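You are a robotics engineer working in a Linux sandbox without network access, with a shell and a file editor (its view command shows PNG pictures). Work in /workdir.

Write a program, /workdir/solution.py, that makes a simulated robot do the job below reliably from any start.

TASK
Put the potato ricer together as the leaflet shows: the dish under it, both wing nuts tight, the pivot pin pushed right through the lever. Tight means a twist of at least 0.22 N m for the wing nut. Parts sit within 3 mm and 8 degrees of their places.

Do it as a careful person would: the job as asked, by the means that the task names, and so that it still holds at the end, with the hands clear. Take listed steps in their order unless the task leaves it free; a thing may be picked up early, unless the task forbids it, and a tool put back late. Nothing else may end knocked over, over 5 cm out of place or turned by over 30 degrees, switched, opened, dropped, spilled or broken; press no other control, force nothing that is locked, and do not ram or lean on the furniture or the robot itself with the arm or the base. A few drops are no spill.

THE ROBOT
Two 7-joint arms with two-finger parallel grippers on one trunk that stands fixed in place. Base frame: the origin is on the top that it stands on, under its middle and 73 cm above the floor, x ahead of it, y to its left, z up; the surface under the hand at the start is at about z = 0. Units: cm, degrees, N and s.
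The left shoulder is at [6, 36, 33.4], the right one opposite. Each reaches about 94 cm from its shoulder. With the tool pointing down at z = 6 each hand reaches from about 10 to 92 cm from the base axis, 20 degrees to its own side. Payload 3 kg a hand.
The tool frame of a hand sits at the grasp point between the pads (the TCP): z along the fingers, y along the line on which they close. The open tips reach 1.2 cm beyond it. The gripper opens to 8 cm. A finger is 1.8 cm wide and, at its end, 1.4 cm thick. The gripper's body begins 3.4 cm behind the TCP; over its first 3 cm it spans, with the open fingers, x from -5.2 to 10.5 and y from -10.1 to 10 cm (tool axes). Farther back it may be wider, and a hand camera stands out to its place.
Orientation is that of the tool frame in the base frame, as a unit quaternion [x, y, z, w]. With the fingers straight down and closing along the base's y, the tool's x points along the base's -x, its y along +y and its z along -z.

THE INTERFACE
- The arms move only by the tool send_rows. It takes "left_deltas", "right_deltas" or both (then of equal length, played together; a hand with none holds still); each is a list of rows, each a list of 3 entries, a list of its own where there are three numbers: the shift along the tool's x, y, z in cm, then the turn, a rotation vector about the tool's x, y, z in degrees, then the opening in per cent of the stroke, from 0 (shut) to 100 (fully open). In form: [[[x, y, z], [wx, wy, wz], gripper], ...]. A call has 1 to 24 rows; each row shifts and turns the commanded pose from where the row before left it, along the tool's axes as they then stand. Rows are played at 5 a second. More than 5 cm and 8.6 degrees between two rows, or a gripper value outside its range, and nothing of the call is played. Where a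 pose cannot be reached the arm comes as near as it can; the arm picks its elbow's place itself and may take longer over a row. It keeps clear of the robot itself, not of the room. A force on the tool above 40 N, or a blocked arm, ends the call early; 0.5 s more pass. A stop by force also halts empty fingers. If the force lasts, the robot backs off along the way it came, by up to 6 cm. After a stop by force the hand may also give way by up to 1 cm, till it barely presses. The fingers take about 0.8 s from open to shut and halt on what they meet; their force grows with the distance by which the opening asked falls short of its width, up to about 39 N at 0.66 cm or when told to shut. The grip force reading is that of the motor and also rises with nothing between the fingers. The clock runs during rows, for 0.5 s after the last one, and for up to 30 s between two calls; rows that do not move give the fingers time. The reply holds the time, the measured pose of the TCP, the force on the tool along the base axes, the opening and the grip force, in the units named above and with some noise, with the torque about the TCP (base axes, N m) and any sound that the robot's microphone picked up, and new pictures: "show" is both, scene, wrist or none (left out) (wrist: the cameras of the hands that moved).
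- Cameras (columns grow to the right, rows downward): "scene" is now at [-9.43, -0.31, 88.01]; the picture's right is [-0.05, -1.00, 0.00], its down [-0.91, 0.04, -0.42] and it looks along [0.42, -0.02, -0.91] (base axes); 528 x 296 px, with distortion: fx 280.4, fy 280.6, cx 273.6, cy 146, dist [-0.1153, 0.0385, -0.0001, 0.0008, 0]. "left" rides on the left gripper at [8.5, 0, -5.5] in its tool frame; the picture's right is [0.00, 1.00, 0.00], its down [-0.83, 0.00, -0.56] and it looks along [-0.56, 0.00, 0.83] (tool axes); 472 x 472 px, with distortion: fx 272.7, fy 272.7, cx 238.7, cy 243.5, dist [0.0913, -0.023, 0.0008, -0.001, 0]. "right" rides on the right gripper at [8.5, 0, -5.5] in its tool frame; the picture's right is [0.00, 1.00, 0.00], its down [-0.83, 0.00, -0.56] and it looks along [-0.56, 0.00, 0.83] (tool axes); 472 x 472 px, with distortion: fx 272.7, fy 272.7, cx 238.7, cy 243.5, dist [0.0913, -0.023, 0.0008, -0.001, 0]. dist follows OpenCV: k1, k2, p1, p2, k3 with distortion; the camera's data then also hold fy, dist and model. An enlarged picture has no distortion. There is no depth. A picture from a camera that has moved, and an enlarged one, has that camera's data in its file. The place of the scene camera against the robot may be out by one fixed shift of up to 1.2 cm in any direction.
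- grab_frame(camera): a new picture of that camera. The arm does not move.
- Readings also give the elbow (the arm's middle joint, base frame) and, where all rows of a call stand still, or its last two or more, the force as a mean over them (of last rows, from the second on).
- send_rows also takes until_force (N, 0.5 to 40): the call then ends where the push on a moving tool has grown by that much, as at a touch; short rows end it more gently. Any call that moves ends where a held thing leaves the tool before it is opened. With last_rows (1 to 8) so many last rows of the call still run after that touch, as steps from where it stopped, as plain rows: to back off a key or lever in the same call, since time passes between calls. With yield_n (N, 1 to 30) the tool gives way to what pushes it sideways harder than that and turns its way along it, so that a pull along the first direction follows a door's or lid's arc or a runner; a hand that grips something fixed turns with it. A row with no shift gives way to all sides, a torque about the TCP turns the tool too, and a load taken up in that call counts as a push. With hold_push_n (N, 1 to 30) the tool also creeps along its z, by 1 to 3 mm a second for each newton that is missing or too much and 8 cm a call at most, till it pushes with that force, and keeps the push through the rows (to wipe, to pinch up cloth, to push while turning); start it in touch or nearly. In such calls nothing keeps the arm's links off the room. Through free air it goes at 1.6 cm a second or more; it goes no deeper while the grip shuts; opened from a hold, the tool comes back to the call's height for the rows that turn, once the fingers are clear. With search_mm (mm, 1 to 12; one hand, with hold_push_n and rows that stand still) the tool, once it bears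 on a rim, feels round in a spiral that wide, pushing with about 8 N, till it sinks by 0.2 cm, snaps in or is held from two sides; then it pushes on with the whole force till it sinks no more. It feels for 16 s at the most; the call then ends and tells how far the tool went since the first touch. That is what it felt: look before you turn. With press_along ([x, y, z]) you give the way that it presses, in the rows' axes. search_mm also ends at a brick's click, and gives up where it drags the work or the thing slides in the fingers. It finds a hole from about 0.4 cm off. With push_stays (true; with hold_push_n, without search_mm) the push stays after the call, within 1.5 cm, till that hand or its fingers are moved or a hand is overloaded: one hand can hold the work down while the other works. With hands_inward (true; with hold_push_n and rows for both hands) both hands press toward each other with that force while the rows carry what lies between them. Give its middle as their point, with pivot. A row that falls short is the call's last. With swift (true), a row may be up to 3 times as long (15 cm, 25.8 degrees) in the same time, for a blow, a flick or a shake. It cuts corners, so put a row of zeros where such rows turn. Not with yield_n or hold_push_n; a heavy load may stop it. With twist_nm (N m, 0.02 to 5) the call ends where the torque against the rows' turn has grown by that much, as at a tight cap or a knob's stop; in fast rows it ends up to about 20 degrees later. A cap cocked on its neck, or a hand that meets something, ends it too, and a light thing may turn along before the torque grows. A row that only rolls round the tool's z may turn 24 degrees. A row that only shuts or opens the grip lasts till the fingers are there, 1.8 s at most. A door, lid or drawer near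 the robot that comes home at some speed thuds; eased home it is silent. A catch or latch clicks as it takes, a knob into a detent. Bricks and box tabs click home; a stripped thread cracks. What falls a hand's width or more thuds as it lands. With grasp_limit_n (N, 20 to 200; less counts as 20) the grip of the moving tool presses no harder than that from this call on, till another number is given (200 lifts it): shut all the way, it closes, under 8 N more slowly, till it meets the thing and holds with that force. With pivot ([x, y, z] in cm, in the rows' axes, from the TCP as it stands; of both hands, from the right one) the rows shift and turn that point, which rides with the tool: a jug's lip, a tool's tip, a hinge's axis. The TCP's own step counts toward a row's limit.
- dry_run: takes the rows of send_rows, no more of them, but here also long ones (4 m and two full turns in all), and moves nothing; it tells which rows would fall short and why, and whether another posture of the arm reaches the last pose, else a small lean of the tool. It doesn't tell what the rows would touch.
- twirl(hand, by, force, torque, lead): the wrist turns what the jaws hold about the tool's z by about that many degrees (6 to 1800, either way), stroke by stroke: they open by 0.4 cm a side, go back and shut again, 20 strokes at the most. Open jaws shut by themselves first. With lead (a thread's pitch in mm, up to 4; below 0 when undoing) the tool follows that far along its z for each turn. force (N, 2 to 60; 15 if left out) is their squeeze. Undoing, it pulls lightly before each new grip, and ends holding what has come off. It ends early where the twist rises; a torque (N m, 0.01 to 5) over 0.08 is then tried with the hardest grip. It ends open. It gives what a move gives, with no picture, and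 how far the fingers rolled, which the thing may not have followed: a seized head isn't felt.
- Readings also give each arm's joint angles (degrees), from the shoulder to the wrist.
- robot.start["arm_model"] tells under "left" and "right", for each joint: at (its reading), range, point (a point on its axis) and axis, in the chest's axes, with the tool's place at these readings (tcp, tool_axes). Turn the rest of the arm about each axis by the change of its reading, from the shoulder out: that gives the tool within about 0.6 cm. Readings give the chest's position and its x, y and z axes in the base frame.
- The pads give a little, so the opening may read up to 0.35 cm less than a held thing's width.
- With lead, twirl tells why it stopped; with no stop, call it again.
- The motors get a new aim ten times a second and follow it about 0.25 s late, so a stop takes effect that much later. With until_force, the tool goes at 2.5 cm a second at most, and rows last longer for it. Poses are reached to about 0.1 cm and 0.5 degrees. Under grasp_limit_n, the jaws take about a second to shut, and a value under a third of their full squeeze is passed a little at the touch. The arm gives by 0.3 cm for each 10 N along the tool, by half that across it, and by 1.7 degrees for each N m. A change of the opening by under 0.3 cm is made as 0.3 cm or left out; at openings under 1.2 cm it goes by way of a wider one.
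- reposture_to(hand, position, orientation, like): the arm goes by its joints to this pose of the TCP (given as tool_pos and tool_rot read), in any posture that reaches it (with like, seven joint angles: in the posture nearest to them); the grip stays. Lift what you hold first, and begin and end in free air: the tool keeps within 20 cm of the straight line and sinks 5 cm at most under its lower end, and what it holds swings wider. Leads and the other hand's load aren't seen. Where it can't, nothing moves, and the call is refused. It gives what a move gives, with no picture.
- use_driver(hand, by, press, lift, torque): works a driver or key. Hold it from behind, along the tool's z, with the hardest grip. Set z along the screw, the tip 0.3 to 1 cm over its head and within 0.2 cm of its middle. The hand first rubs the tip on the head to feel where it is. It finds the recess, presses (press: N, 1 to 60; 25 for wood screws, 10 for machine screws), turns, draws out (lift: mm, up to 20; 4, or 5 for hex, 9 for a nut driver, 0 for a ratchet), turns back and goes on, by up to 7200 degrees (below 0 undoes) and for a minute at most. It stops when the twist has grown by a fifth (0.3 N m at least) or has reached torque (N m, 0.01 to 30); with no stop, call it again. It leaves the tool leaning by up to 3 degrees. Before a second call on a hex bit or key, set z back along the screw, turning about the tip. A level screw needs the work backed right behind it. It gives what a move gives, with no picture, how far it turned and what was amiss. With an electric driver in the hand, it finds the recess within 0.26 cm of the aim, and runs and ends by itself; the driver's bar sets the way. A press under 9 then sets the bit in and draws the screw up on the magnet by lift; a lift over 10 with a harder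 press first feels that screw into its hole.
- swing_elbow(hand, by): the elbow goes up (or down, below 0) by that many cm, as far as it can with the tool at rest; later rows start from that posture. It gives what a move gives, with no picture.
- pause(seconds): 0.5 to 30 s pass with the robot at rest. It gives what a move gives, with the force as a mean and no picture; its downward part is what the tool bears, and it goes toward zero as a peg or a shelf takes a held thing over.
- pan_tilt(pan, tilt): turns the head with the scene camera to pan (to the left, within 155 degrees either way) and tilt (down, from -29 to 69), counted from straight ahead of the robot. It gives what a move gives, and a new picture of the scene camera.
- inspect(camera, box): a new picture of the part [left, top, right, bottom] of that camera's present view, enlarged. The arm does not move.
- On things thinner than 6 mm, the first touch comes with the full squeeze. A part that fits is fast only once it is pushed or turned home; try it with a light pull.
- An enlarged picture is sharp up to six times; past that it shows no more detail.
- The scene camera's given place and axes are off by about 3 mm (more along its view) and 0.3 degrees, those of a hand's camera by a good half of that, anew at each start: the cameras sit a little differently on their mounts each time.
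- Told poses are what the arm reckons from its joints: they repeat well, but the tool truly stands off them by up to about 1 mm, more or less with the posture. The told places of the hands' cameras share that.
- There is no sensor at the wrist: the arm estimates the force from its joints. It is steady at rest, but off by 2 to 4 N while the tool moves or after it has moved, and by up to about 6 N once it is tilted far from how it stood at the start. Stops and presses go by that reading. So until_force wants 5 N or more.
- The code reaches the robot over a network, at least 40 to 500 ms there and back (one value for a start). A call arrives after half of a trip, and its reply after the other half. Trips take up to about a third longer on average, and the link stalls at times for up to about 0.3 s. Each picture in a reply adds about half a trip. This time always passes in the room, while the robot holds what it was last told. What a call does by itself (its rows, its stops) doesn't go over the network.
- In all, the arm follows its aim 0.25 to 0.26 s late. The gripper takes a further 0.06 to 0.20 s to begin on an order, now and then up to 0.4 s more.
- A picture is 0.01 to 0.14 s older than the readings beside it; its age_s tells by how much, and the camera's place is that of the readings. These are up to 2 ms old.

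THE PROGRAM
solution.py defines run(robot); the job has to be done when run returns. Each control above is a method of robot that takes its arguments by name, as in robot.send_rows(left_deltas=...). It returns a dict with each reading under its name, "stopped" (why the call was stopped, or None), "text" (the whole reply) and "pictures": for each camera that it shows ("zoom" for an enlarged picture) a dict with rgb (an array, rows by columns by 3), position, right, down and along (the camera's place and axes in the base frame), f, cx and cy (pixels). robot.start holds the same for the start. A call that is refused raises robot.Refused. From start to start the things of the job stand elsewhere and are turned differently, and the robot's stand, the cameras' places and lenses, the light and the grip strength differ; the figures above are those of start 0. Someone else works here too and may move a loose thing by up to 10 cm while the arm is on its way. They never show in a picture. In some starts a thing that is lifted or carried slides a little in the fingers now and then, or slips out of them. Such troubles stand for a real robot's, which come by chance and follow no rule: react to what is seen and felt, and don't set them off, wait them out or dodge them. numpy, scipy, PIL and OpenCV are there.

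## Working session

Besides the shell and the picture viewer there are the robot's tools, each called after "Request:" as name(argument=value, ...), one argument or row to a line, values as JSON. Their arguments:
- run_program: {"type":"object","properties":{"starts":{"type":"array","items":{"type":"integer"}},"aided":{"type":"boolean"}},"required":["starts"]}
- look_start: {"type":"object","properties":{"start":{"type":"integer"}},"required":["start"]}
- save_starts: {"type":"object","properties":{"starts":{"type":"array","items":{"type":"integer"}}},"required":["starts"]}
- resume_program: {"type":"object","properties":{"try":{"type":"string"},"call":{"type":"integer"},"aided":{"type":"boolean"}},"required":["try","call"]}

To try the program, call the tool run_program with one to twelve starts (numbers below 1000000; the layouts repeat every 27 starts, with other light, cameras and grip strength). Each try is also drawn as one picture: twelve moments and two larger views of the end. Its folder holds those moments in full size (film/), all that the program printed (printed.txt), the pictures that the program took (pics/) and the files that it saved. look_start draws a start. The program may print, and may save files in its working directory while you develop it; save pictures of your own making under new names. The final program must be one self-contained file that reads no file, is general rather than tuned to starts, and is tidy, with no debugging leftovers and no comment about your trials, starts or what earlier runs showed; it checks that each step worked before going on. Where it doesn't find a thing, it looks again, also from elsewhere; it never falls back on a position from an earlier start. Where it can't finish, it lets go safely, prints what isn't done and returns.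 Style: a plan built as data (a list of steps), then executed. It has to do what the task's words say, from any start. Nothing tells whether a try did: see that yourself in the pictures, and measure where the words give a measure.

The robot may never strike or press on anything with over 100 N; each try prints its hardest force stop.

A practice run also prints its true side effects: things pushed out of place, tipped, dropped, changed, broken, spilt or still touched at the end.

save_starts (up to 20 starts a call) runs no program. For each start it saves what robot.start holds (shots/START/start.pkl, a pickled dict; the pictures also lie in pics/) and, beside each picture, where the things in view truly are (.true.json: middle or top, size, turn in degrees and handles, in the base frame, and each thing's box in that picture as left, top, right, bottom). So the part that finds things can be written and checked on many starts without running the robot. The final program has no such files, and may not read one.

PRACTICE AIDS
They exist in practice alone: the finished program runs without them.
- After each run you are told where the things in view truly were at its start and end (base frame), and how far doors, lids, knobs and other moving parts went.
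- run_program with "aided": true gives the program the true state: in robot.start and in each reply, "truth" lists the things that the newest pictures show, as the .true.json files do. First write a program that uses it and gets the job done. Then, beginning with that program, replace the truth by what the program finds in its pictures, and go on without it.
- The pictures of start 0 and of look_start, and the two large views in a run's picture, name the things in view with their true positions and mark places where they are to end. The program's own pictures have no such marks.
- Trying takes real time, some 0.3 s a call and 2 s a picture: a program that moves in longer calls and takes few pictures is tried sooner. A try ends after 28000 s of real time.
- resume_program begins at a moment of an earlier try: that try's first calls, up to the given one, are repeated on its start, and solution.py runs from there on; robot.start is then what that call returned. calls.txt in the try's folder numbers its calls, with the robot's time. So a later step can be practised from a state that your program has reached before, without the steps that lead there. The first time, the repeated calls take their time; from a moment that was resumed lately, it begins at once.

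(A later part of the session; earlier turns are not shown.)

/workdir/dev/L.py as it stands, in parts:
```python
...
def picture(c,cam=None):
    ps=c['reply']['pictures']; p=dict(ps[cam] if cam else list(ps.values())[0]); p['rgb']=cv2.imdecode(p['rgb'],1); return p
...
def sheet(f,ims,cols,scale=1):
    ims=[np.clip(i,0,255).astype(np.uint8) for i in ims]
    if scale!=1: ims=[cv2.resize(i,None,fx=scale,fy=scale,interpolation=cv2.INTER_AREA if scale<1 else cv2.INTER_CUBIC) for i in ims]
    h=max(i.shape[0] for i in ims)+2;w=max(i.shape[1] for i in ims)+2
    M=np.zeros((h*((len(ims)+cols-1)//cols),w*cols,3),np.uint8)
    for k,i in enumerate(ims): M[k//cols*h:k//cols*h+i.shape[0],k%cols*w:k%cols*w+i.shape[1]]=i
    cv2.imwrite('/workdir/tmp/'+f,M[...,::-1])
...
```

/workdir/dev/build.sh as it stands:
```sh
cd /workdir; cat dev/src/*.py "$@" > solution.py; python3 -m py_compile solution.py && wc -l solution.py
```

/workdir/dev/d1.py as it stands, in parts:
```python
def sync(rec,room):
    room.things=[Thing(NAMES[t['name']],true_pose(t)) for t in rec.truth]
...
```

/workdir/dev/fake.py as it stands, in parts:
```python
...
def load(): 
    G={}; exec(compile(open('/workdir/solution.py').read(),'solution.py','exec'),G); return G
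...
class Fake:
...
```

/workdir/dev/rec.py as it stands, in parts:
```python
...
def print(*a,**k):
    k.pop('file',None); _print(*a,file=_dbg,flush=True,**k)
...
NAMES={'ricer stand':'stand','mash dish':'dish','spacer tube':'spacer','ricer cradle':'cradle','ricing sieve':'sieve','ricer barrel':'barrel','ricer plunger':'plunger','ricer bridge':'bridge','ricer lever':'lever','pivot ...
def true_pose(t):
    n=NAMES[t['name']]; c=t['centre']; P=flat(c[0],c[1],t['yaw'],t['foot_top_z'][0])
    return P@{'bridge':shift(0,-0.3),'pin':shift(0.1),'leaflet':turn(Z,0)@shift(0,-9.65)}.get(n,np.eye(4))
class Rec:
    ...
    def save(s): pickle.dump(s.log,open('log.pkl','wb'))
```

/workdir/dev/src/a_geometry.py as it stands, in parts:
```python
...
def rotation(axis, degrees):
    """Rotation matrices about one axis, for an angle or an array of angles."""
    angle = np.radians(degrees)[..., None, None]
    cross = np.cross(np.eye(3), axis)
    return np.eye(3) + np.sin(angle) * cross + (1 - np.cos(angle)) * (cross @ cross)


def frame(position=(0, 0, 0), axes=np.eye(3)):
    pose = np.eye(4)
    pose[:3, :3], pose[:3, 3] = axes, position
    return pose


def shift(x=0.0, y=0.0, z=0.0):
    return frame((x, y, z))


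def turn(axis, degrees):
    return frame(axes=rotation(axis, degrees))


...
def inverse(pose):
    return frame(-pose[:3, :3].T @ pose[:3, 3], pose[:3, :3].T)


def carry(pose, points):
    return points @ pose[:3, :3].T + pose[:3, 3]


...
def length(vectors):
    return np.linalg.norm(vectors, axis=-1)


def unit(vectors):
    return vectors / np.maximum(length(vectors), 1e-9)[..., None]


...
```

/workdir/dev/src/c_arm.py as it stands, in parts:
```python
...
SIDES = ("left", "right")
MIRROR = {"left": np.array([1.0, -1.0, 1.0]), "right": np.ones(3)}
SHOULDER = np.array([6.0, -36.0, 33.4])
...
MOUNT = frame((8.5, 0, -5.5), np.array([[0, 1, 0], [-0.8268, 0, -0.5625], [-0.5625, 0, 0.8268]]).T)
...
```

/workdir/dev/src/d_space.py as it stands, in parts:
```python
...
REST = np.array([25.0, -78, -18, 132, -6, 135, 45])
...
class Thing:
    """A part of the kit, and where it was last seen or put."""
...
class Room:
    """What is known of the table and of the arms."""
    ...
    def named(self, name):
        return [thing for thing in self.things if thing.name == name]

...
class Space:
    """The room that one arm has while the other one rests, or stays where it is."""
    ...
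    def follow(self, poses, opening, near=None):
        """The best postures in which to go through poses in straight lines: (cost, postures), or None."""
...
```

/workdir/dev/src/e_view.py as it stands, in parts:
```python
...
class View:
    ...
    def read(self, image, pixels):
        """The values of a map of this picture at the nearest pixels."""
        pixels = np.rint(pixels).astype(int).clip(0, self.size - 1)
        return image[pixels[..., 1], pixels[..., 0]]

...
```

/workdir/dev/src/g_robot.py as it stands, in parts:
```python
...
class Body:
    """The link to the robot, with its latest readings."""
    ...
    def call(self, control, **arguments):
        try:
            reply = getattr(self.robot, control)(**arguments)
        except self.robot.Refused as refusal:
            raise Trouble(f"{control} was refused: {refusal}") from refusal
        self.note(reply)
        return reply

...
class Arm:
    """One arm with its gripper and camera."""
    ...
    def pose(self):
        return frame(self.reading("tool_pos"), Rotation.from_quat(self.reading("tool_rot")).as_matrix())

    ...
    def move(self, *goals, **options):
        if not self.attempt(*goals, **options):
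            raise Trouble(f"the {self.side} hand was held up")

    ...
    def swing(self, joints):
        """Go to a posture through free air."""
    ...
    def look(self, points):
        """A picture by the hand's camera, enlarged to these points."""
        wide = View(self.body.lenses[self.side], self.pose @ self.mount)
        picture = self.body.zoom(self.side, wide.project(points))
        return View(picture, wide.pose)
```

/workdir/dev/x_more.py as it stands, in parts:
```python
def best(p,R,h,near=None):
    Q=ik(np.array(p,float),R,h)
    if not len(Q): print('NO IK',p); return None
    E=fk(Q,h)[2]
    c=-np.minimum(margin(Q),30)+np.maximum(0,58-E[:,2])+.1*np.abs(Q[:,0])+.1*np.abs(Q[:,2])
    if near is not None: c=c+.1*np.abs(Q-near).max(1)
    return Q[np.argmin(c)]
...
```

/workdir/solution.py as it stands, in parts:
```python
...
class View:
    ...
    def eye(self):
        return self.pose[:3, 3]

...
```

View /workdir/tmp/a.png

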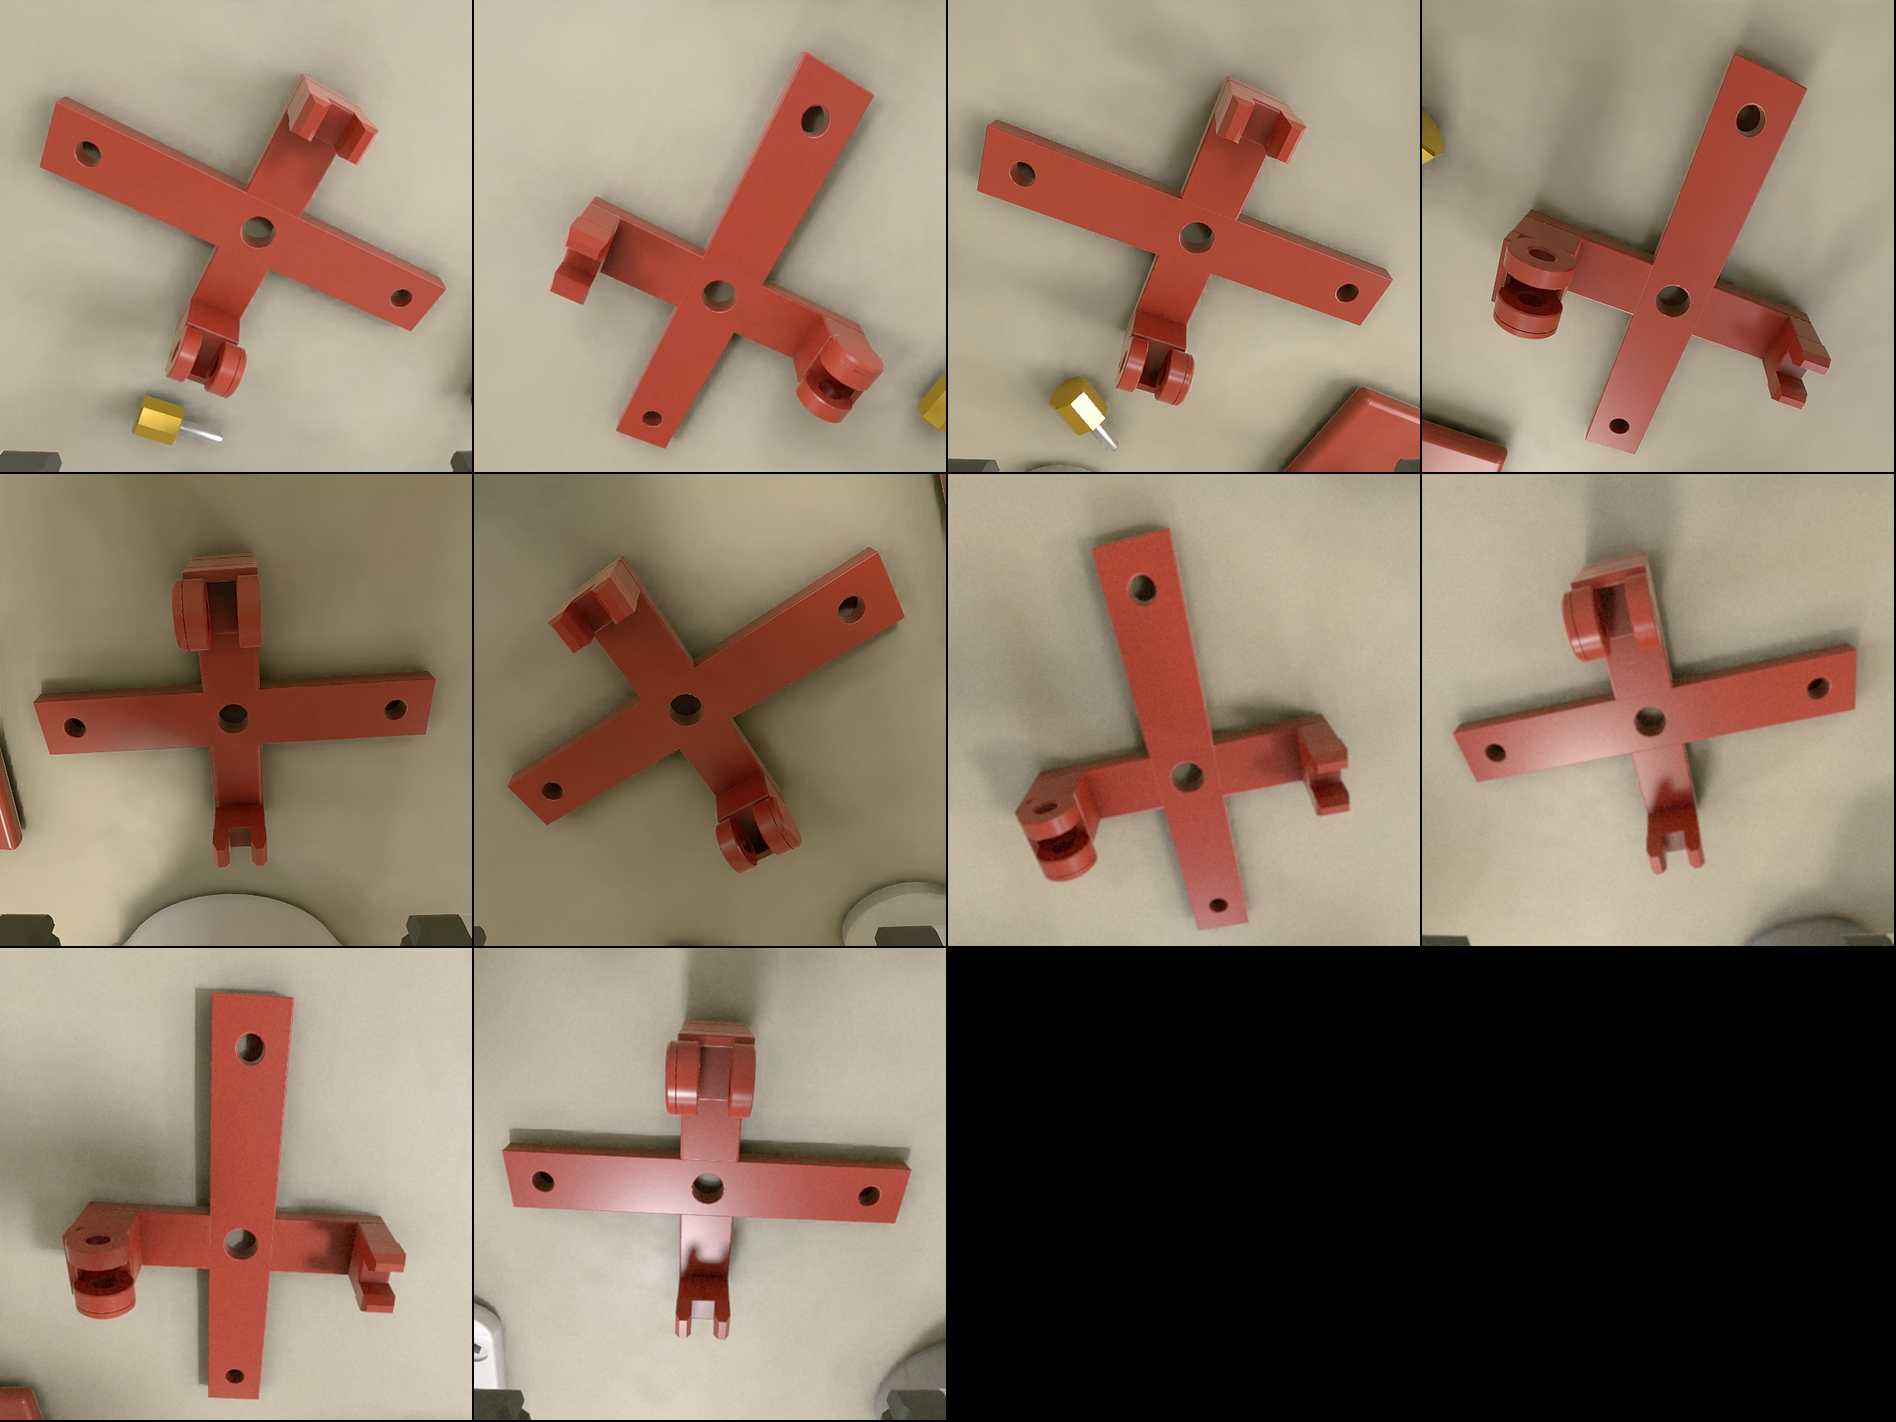

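View /workdir/tmp/b.png

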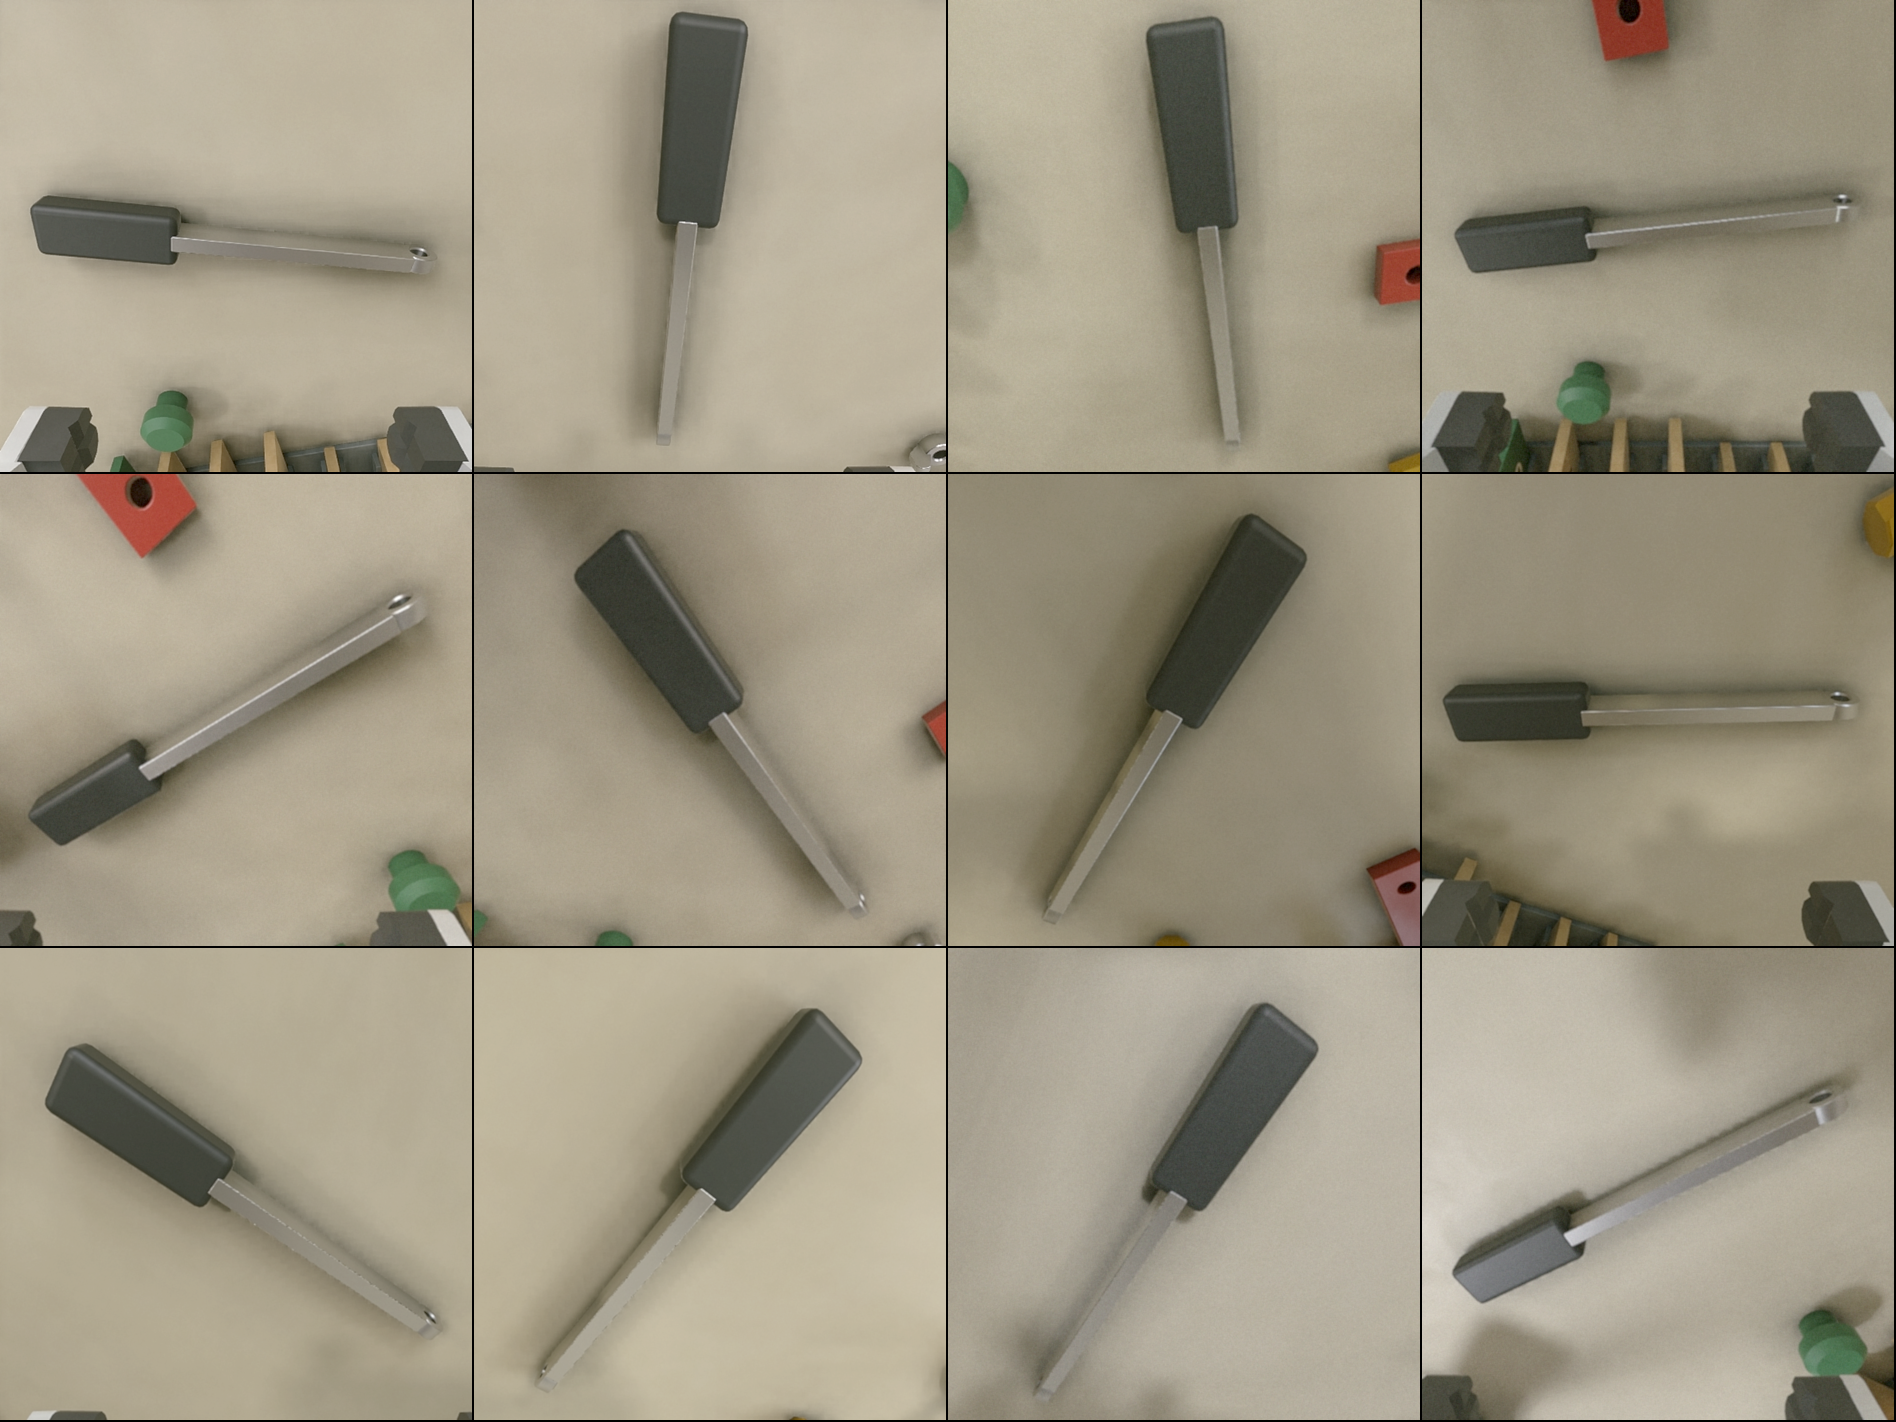

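```bash
cd /workdir; sed -i 's/^REST = .*/REST = np.array([0.3, -71.5, -13.2, 132.7, -6, 132.5, 20.4])/' dev/src/d_space.py
cat > dev/d2.py <<'E'
def work(rec):
    room=Room(); body=Body(rec,room); arms={s:Arm(body,s) for s in SIDES}
    for s,a in arms.items():
        out=(a.pose[:3,3]-SHOULDER*MIRROR[s])*(1,1,0)
        up=shift(z=40-a.pose[2,3])@a.pose
        a.move(up,frame(unit(out)*min(0,45-length(out)))@up)
    for s in sorted(SIDES,key=lambda s:abs(arms[s].pose[1,3])): arms[s].swing(REST)
    body.call('pan_tilt',pan=0,tilt=64); sync(rec,room)
    jobs=[('bridge',(0,5,3),0,2.5),('bridge',(0,5,3),180,2.5),('bridge',(0,5,3),90,2.5),('bridge',(0,-5,2.5),0,2.5),('bridge',(0,-5,2.5),180,2.5),('bridge',(0,-5,2.5),-90,2.5),
      ('lever',(0,8.5,.9),0,2),('lever',(0,8.5,.9),180,2),('lever',(0,-6,.9),0,4.5),('lever',(0,-6,.9),180,4.5),('nut',(0,0,1),90,2.2),('nut',(0,0,1),-90,2.2),('nut',(0,0,1),0,2.2),('pin',(0,0,1),90,2.6),('pin',(0,0,1),-90,2.6),
      ('plunger',(0,0,5.5),0,6),('plunger',(0,0,5.5),180,6),('stand',(7,0,17),-90,2),('stand',(-7,0,17),-90,2),('stand',(0,0,2),-90,10),('dish',(0,0,2),None,5.5),('sieve',(0,0,1),None,4.5),('barrel',(0,0,3),None,4.5),('spacer',(0,0,3),None,3.3)]
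    for s,a in arms.items():
        rest=[]
        for job in jobs:
            name,p,az,r=job; best=None
            for t in room.named(name):
              target=carry(t.pose,np.array(p,float)); sp=Space(room,s)
              for el in (12,20,30):
                for azz in ([az] if az is not None else range(0,360,60)):
                 for dist in (17,24):
                  for roll in (180,150,210,0):
                    d=t.pose[:3,:3]@rotation(Z,azz)@np.array([np.cos(np.radians(el)),0,np.sin(np.radians(el))])
                    al=-d; rr=unit(np.cross(al,Z)); C=frame(target+dist*d,np.array([rr,np.cross(al,rr),al]).T)@turn(Z,roll)
                    T=C@inverse(MOUNT)
                    if T[2,3]<2: continue
                    f=sp.follow([shift(z=8)@T,T],8,a.joints)
                    if f and (best is None or f[0]+el<best[0]): best=(f[0]+el,f[1][0],T,target,el,dist,roll)
                if best: break
            if not best: rest.append(job); continue
            try:
                a.swing(best[1]); a.move(best[2]); rec.tag=name
                a.look(best[3]+r*np.vstack([np.eye(3),-np.eye(3)])); rec.tag=name+'_wide'; a.look(best[3]+3*r*np.vstack([np.eye(3),-np.eye(3)])); a.move(shift(z=8)@best[2]); print(s,job,best[4:])
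            except Trouble as e: print('TROUBLE',job,e); rest.append(job)
        jobs=rest
        try: a.swing(REST)
        except Trouble as e: print(e); return
    print('left over',jobs)
E
bash dev/build.sh dev/rec.py dev/d2.py
```

```text
915 solution.py
```

Request:
run_program(
  starts=[38,39,31],
  aided=true,
)

```text
start 38: the program crashed; ended at 0 s after 0 calls; force stops 0; side effects: none; picture: runs/019_start38/film.png
truly, at the start (base frame, cm): ricer stand middle [30.4, 32.9, 9.2], turned -88.0 degrees; mash dish middle [15.7, 48.0, 2.2], turned -80.0 degrees; spacer tube middle [15.0, 66.3, 2.8], turned -86.0 degrees; spacer tube middle [28.7, 67.9, 2.8], turned -102.0 degrees; ricer cradle middle [39.3, 54.5, 0.5], turned -73.0 degrees; ricing sieve middle [43.0, 38.0, 1.0], turned -100.0 degrees; ricer barrel middle [42.6, 26.3, 3.0], turned -98.0 degrees; ricer plunger middle [40.5, 13.9, 5.5], turned -103.0 degrees; ricer bridge middle [14.6, 15.2, 2.4], turned -93.0 degrees; ricer lever middle [25.3, -3.3, 0.9], turned -121.0 degrees; pivot pin middle [30.3, 15.9, 1.0], turned -84.0 degrees; wing nut middle [16.2, 73.6, 1.0], turned -69.0 degrees; wing nut middle [48.0, 3.3, 1.0], turned -50.0 degrees; ricer leaflet middle [59.3, 30.6, 13.3], turned -89.0 degrees
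truly, at the end (base frame, cm): ricer stand middle [30.4, 32.9, 9.2], turned -88.0 degrees; mash dish middle [15.7, 48.0, 2.2], turned -80.0 degrees; spacer tube middle [15.0, 66.3, 2.8], turned -86.0 degrees; spacer tube middle [28.7, 67.9, 2.8], turned -102.0 degrees; ricer cradle middle [39.3, 54.5, 0.5], turned -73.0 degrees; ricing sieve middle [43.0, 38.0, 1.0], turned -100.0 degrees; ricer barrel middle [42.6, 26.3, 3.0], turned -98.0 degrees; ricer plunger middle [40.5, 13.9, 5.5], turned -103.0 degrees; ricer bridge middle [14.6, 15.2, 2.4], turned -93.0 degrees; ricer lever middle [25.3, -3.3, 0.9], turned -121.0 degrees; pivot pin middle [30.3, 15.9, 1.0], turned -84.0 degrees; wing nut middle [16.2, 73.6, 1.0], turned -69.0 degrees; wing nut middle [48.0, 3.3, 1.0], turned -50.0 degrees; ricer leaflet middle [59.3, 30.6, 13.3], turned -89.0 degrees
Traceback (most recent call last):
KeyError: 'run'

start 39: the program crashed; ended at 0 s after 0 calls; force stops 0; side effects: none; picture: runs/019_start39/film.png
truly, at the start (base frame, cm): ricer stand middle [23.0, 33.4, 9.2], turned -102.0 degrees; mash dish middle [16.2, 53.6, 2.2], turned -74.0 degrees; spacer tube middle [25.2, 58.0, 2.8], turned -81.0 degrees; spacer tube middle [21.3, 63.9, 2.8], turned -123.0 degrees; ricer cradle middle [37.5, 57.0, 0.5], turned -94.0 degrees; ricing sieve middle [40.9, 41.2, 1.0], turned -107.0 degrees; ricer barrel middle [41.9, 28.1, 3.0], turned -89.0 degrees; ricer plunger middle [36.4, 15.1, 5.5], turned -105.0 degrees; ricer bridge middle [17.0, 12.3, 2.4], turned -86.0 degrees; ricer lever middle [34.5, -1.5, 0.9], turned -100.0 degrees; pivot pin middle [43.9, 15.0, 1.0], turned -71.0 degrees; wing nut middle [17.5, 69.4, 1.0], turned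 -114.0 degrees; wing nut middle [45.5, 5.2, 1.0], turned -60.0 degrees; ricer leaflet middle [57.8, 31.1, 13.3], turned -91.0 degrees; short vented board middle [45.5, -30.5, 3.2], turned -90.0 degrees
truly, at the end (base frame, cm): ricer stand middle [23.0, 33.4, 9.2], turned -102.0 degrees; mash dish middle [16.2, 53.6, 2.2], turned -74.0 degrees; spacer tube middle [25.2, 58.0, 2.8], turned -81.0 degrees; spacer tube middle [21.3, 63.9, 2.8], turned -123.0 degrees; ricer cradle middle [37.5, 57.0, 0.5], turned -94.0 degrees; ricing sieve middle [40.9, 41.2, 1.0], turned -107.0 degrees; ricer barrel middle [41.9, 28.1, 3.0], turned -89.0 degrees; ricer plunger middle [36.4, 15.1, 5.5], turned -105.0 degrees; ricer bridge middle [17.0, 12.3, 2.4], turned -86.0 degrees; ricer lever middle [34.5, -1.5, 0.9], turned -100.0 degrees; pivot pin middle [43.9, 15.0, 1.0], turned -71.0 degrees; wing nut middle [17.5, 69.4, 1.0], turned -114.0 degrees; wing nut middle [45.5, 5.2, 1.0], turned -60.0 degrees; ricer leaflet middle [57.8, 31.1, 13.3], turned -91.0 degrees; short vented board middle [45.5, -30.5, 3.2], turned -90.0 degrees
Traceback (most recent call last):
KeyError: 'run'

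start 31: the program crashed; ended at 0 s after 0 calls; force stops 0; side effects: none; picture: runs/019_start31/film.png
truly, at the start (base frame, cm): ricer stand middle [27.4, 33.1, 9.2], turned -86.0 degrees; mash dish middle [26.4, 52.0, 2.2], turned -96.0 degrees; spacer tube middle [27.1, 67.9, 2.8], turned -72.0 degrees; spacer tube middle [17.9, 61.8, 2.8], turned -83.0 degrees; ricer cradle middle [41.1, 55.5, 0.5], turned -98.0 degrees; ricing sieve middle [41.0, 39.7, 1.0], turned -66.0 degrees; ricer barrel middle [43.0, 27.6, 3.0], turned -96.0 degrees; ricer plunger middle [39.1, 14.0, 5.5], turned -64.0 degrees; ricer bridge middle [19.6, 11.9, 2.4], turned -82.0 degrees; ricer lever middle [17.9, -3.7, 0.9], turned -87.0 degrees; pivot pin middle [31.1, 12.4, 1.0], turned -125.0 degrees; wing nut middle [32.9, 69.7, 1.0], turned -105.0 degrees; wing nut middle [32.7, -1.5, 1.0], turned -42.0 degrees; ricer leaflet middle [58.6, 34.5, 13.3], turned -90.0 degrees; green lid knob middle [23.5, -17.5, 1.7], turned 180.0 degrees
truly, at the end (base frame, cm): ricer stand middle [27.4, 33.1, 9.2], turned -86.0 degrees; mash dish middle [26.4, 52.0, 2.2], turned -96.0 degrees; spacer tube middle [27.1, 67.9, 2.8], turned -72.0 degrees; spacer tube middle [17.9, 61.8, 2.8], turned -83.0 degrees; ricer cradle middle [41.1, 55.5, 0.5], turned -98.0 degrees; ricing sieve middle [41.0, 39.7, 1.0], turned -66.0 degrees; ricer barrel middle [43.0, 27.6, 3.0], turned -96.0 degrees; ricer plunger middle [39.1, 14.0, 5.5], turned -64.0 degrees; ricer bridge middle [19.6, 11.9, 2.4], turned -82.0 degrees; ricer lever middle [17.9, -3.7, 0.9], turned -87.0 degrees; pivot pin middle [31.1, 12.4, 1.0], turned -125.0 degrees; wing nut middle [32.9, 69.7, 1.0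], turned -105.0 degrees; wing nut middle [32.7, -1.5, 1.0], turned -42.0 degrees; ricer leaflet middle [58.6, 34.5, 13.3], turned -90.0 degrees; green lid knob middle [23.5, -17.5, 1.7], turned 180.0 degrees
Traceback (most recent call last):
KeyError: 'run'
```

```bash
cd /workdir; head -6 dev/d1.py; sed -i '1,5d' dev/d1.py; head -2 dev/d1.py; cat >> dev/rec.py <<'E'
def run(robot):
    rec=Rec(robot)
    try: work(rec)
    except Exception: print(traceback.format_exc()); _print(traceback.format_exc()[-300:])
    rec.save()
E
bash dev/build.sh dev/rec.py dev/d2.py; python3 -c "
import os;os.chdir('/workdir/tmp')
exec(open('/workdir/dev/fake.py').read());G=load();G['run'](Fake(G,11))"; cat tmp/dbg.txt
```

```text
def sync(rec,room):
    room.things=[Thing(NAMES[t['name']],true_pose(t)) for t in rec.truth]
def run(robot):
    rec=Rec(robot)
    try: work(rec)
    except Exception: traceback.print_exc(file=__import__('sys').stdout)
    except Exception: traceback.print_exc(file=__import__('sys').stdout)
    rec.save()
920 solution.py
Traceback (most recent call last):
  File "solution.py", line 881, in run
    try: work(rec)
         ~~~~^^^^^
  File "solution.py", line 891, in work
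    body.call('pan_tilt',pan=0,tilt=64); sync(rec,room)
                                         ^^^^
NameError: name 'sync' is not defined

Traceback (most recent call last):
  File "solution.py", line 881, in run
    try: work(rec)
         ~~~~^^^^^
  File "solution.py", line 891, in work
    body.call('pan_tilt',pan=0,tilt=64); sync(rec,room)
                                         ^^^^
NameError: name 'sync' is not defined
```

```bash
cd /workdir; sed -i '1,2d' dev/d1.py; cat >> dev/rec.py <<'E'
def sync(rec,room):
    room.things=[Thing(NAMES[t['name']],true_pose(t)) for t in rec.truth]
E
bash dev/build.sh dev/rec.py dev/d2.py; time python3 -c "
import os;os.chdir('/workdir/tmp')
exec(open('/workdir/dev/fake.py').read());G=load();G['run'](Fake(G,11))"; cat tmp/dbg.txt
```

```text
922 solution.py
left ('bridge', (0, 5, 3), 0, 2.5) (12, 24, 210)
left ('bridge', (0, 5, 3), 90, 2.5) (12, 17, 150)
TROUBLE ('bridge', (0, -5, 2.5), -90, 2.5) no free way for the left arm
left ('lever', (0, 8.5, 0.9), 0, 2) (12, 17, 180)
left ('lever', (0, 8.5, 0.9), 180, 2) (12, 17, 180)
left ('lever', (0, -6, 0.9), 0, 4.5) (30, 17, 210)
left ('lever', (0, -6, 0.9), 180, 4.5) (20, 17, 150)
left ('nut', (0, 0, 1), 90, 2.2) (12, 24, 150)
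left ('nut', (0, 0, 1), -90, 2.2) (12, 24, 150)
left ('nut', (0, 0, 1), 0, 2.2) (12, 17, 150)
left ('pin', (0, 0, 1), 90, 2.6) (30, 24, 150)
left ('pin', (0, 0, 1), -90, 2.6) (20, 17, 180)
left ('plunger', (0, 0, 5.5), 0, 6) (12, 17, 150)
left ('plunger', (0, 0, 5.5), 180, 6) (12, 24, 180)
left ('dish', (0, 0, 2), None, 5.5) (12, 24, 150)
left ('sieve', (0, 0, 1), None, 4.5) (12, 24, 210)
left ('barrel', (0, 0, 3), None, 4.5) (12, 24, 150)
left ('spacer', (0, 0, 3), None, 3.3) (12, 17, 150)
TROUBLE ('bridge', (0, -5, 2.5), -90, 2.5) no free way for the right arm
left over [('bridge', (0, 5, 3), 180, 2.5), ('bridge', (0, -5, 2.5), 0, 2.5), ('bridge', (0, -5, 2.5), 180, 2.5), ('bridge', (0, -5, 2.5), -90, 2.5), ('stand', (7, 0, 17), -90, 2), ('stand', (-7, 0, 17), -90, 2), ('stand', (0, 0, 2), -90, 10)]
real	0m7.748s
user	0m7.726s
sys	0m0.131s
```

```bash
cd /workdir; sed -i "s/('stand',(7,0,17),-90,2),('stand',(-7,0,17),-90,2),('stand',(0,0,2),-90,10)/('stand',(7,0,17),None,2),('stand',(-7,0,17),None,2),('stand',(0,0,2),None,10),('cradle',(0,0,.5),None,6)/" dev/d2.py; bash dev/build.sh dev/rec.py dev/d2.py
```

```text
922 solution.py
```

Request:
run_program(
  starts=[38,34],
  aided=true,
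)

```text
start 38: the program ran to its end; ended at 179 s after 125 calls; force stops 1, the hardest at 46 N; side effects: none; picture: runs/020_start38/film.png
truly, at the start (base frame, cm): ricer stand middle [30.4, 32.9, 9.2], turned -88.0 degrees; mash dish middle [15.7, 48.0, 2.2], turned -80.0 degrees; spacer tube middle [15.0, 66.3, 2.8], turned -86.0 degrees; spacer tube middle [28.7, 67.9, 2.8], turned -102.0 degrees; ricer cradle middle [39.3, 54.5, 0.5], turned -73.0 degrees; ricing sieve middle [43.0, 38.0, 1.0], turned -100.0 degrees; ricer barrel middle [42.6, 26.3, 3.0], turned -98.0 degrees; ricer plunger middle [40.5, 13.9, 5.5], turned -103.0 degrees; ricer bridge middle [14.6, 15.2, 2.4], turned -93.0 degrees; ricer lever middle [25.3, -3.3, 0.9], turned -121.0 degrees; pivot pin middle [30.3, 15.9, 1.0], turned -84.0 degrees; wing nut middle [16.2, 73.6, 1.0], turned -69.0 degrees; wing nut middle [48.0, 3.3, 1.0], turned -50.0 degrees; ricer leaflet middle [59.3, 30.6, 13.3], turned -89.0 degrees
truly, at the end (base frame, cm): ricer stand middle [30.4, 32.9, 9.2], turned -88.0 degrees; mash dish middle [15.7, 48.0, 2.2], turned -80.0 degrees; spacer tube middle [15.0, 66.3, 2.8], turned -86.0 degrees; spacer tube middle [28.7, 67.9, 2.8], turned -102.0 degrees; ricer cradle middle [39.3, 54.5, 0.5], turned -73.0 degrees; ricing sieve middle [43.0, 38.0, 1.0], turned -100.0 degrees; ricer barrel middle [42.6, 26.3, 3.0], turned -98.0 degrees; ricer plunger middle [40.5, 13.9, 5.5], turned -103.0 degrees; ricer bridge middle [14.6, 15.2, 2.4], turned -93.0 degrees; ricer lever middle [25.3, -3.3, 0.9], turned -121.0 degrees; pivot pin middle [30.3, 15.9, 1.0], turned -84.0 degrees; wing nut middle [16.2, 73.6, 1.0], turned -69.0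 degrees; wing nut middle [48.0, 3.3, 1.0], turned -50.0 degrees

start 34: the program ran to its end; ended at 206 s after 133 calls; force stops 0; side effects: none; picture: runs/020_start34/film.png
truly, at the start (base frame, cm): ricer stand middle [23.7, -15.9, 9.2], turned -93.0 degrees; mash dish middle [17.0, 2.1, 2.2], turned -79.0 degrees; spacer tube middle [22.1, 11.1, 2.8], turned -106.0 degrees; spacer tube middle [30.3, 13.9, 2.8], turned -76.0 degrees; ricer cradle middle [41.2, 8.2, 0.5], turned -83.0 degrees; ricing sieve middle [38.6, -9.0, 1.0], turned -99.0 degrees; ricer barrel middle [40.4, -22.7, 3.0], turned -99.0 degrees; ricer plunger middle [42.1, -32.5, 5.5], turned -102.0 degrees; ricer bridge middle [24.9, -36.2, 2.4], turned -87.0 degrees; ricer lever middle [34.3, -55.9, 0.9], turned -58.0 degrees; pivot pin middle [39.1, -43.2, 1.0], turned -121.0 degrees; wing nut middle [34.8, 23.7, 1.0], turned -79.0 degrees; wing nut middle [49.2, -44.1, 1.0], turned -97.0 degrees; ricer leaflet middle [59.6, -6.9, 13.3], turned -89.0 degrees; green lid knob middle [23.5, -67.5, 1.7], turned -180.0 degrees; short vented board middle [33.5, -80.5, 3.2], turned -90.0 degrees
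truly, at the end (base frame, cm): ricer stand middle [23.7, -15.9, 9.2], turned -93.0 degrees; mash dish middle [17.0, 2.1, 2.2], turned -79.0 degrees; spacer tube middle [22.1, 11.1, 2.8], turned -106.0 degrees; spacer tube middle [30.3, 13.9, 2.8], turned -76.0 degrees; ricer cradle middle [41.2, 8.2, 0.5], turned -83.0 degrees; ricing sieve middle [38.6, -9.0, 1.0], turned -99.0 degrees; ricer barrel middle [40.4, -22.7, 3.0], turned -99.0 degrees; ricer plunger middle [42.1, -32.5, 5.5], turned -102.0 degrees; ricer bridge middle [24.9, -36.2, 2.4], turned -87.0 degrees; ricer lever middle [34.3, -55.9, 0.9], turned -58.0 degrees; pivot pin middle [39.1, -43.2, 1.0], turned -121.0 degrees; wing nut middle [34.8, 23.7, 1.0], turned -79.0 degrees; wing nut middle [49.2, -44.1, 1.0], turned -97.0 degrees
```

```bash
cd /workdir; cat runs/020_start38/dbg.txt | cut -c1-220; echo; cat runs/020_start34/dbg.txt | cut -c1-220; cat > tmp/v1.py <<'E'
exec(open('/workdir/dev/L.py').read())
ims=[]
for run in ('020_start38','020_start34'):
  for c in load(run):
    if c['name']=='inspect' and c['tag'] in('bridge','lever'):
        im=(255*(picture(c)['rgb']/255)**.6).astype(np.uint8).copy(); cv2.putText(im,f"{run[-2:]}:{c['i']}",(5,20),0,.7,(255,255,0),2); ims.append(im)
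sheet('a.png',ims,4)
E
python3 tmp/v1.py
```

```text
left ('bridge', (0, 5, 3), 0, 2.5) (12, 24, 210)
left ('bridge', (0, 5, 3), 90, 2.5) (12, 17, 150)
TROUBLE ('bridge', (0, -5, 2.5), -90, 2.5) no free way for the left arm
   #18 send_rows stopped in row 2 (left hand): the force on the tool passed its limit at 46 N (the readings 
TROUBLE ('lever', (0, 8.5, 0.9), 0, 2) the left hand was held up
left ('lever', (0, 8.5, 0.9), 180, 2) (12, 17, 180)
left ('lever', (0, -6, 0.9), 0, 4.5) (30, 17, 210)
left ('lever', (0, -6, 0.9), 180, 4.5) (20, 17, 150)
left ('nut', (0, 0, 1), 90, 2.2) (12, 24, 150)
left ('nut', (0, 0, 1), -90, 2.2) (12, 24, 150)
left ('nut', (0, 0, 1), 0, 2.2) (12, 17, 150)
left ('pin', (0, 0, 1), 90, 2.6) (30, 24, 150)
left ('pin', (0, 0, 1), -90, 2.6) (20, 17, 180)
left ('plunger', (0, 0, 5.5), 0, 6) (12, 17, 150)
left ('plunger', (0, 0, 5.5), 180, 6) (12, 24, 180)
left ('stand', (7, 0, 17), None, 2) (12, 17, 180)
left ('stand', (-7, 0, 17), None, 2) (12, 17, 180)
left ('stand', (0, 0, 2), None, 10) (12, 17, 180)
left ('cradle', (0, 0, 0.5), None, 6) (12, 17, 180)
left ('dish', (0, 0, 2), None, 5.5) (12, 24, 150)
left ('sieve', (0, 0, 1), None, 4.5) (12, 24, 210)
left ('barrel', (0, 0, 3), None, 4.5) (12, 24, 150)
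left ('spacer', (0, 0, 3), None, 3.3) (12, 17, 150)
TROUBLE ('bridge', (0, -5, 2.5), -90, 2.5) no free way for the right arm
right ('lever', (0, 8.5, 0.9), 0, 2) (12, 17, 210)
left over [('bridge', (0, 5, 3), 180, 2.5), ('bridge', (0, -5, 2.5), 0, 2.5), ('bridge', (0, -5, 2.5), 180, 2.5), ('bridge', (0, -5, 2.5), -90, 2.5)]

left ('bridge', (0, 5, 3), 180, 2.5) (20, 17, 150)
left ('bridge', (0, 5, 3), 90, 2.5) (20, 24, 210)
left ('lever', (0, 8.5, 0.9), 180, 2) (30, 24, 180)
left ('nut', (0, 0, 1), 90, 2.2) (12, 17, 180)
left ('nut', (0, 0, 1), -90, 2.2) (30, 17, 180)
left ('nut', (0, 0, 1), 0, 2.2) (12, 24, 180)
left ('pin', (0, 0, 1), -90, 2.6) (30, 24, 150)
left ('plunger', (0, 0, 5.5), 180, 6) (12, 24, 180)
left ('stand', (7, 0, 17), None, 2) (12, 17, 180)
left ('stand', (-7, 0, 17), None, 2) (12, 24, 150)
left ('stand', (0, 0, 2), None, 10) (12, 24, 180)
left ('cradle', (0, 0, 0.5), None, 6) (12, 17, 150)
left ('dish', (0, 0, 2), None, 5.5) (12, 24, 150)
left ('sieve', (0, 0, 1), None, 4.5) (12, 17, 180)
left ('barrel', (0, 0, 3), None, 4.5) (12, 24, 180)
left ('spacer', (0, 0, 3), None, 3.3) (12, 17, 150)
right ('bridge', (0, 5, 3), 0, 2.5) (12, 24, 210)
right ('bridge', (0, -5, 2.5), 0, 2.5) (12, 24, 210)
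right ('lever', (0, 8.5, 0.9), 0, 2) (12, 17, 180)
right ('lever', (0, -6, 0.9), 0, 4.5) (12, 17, 210)
right ('lever', (0, -6, 0.9), 180, 4.5) (20, 17, 150)
right ('pin', (0, 0, 1), 90, 2.6) (12, 17, 180)
right ('plunger', (0, 0, 5.5), 0, 6) (12, 24, 210)
left over [('bridge', (0, -5, 2.5), 180, 2.5), ('bridge', (0, -5, 2.5), -90, 2.5)]
```

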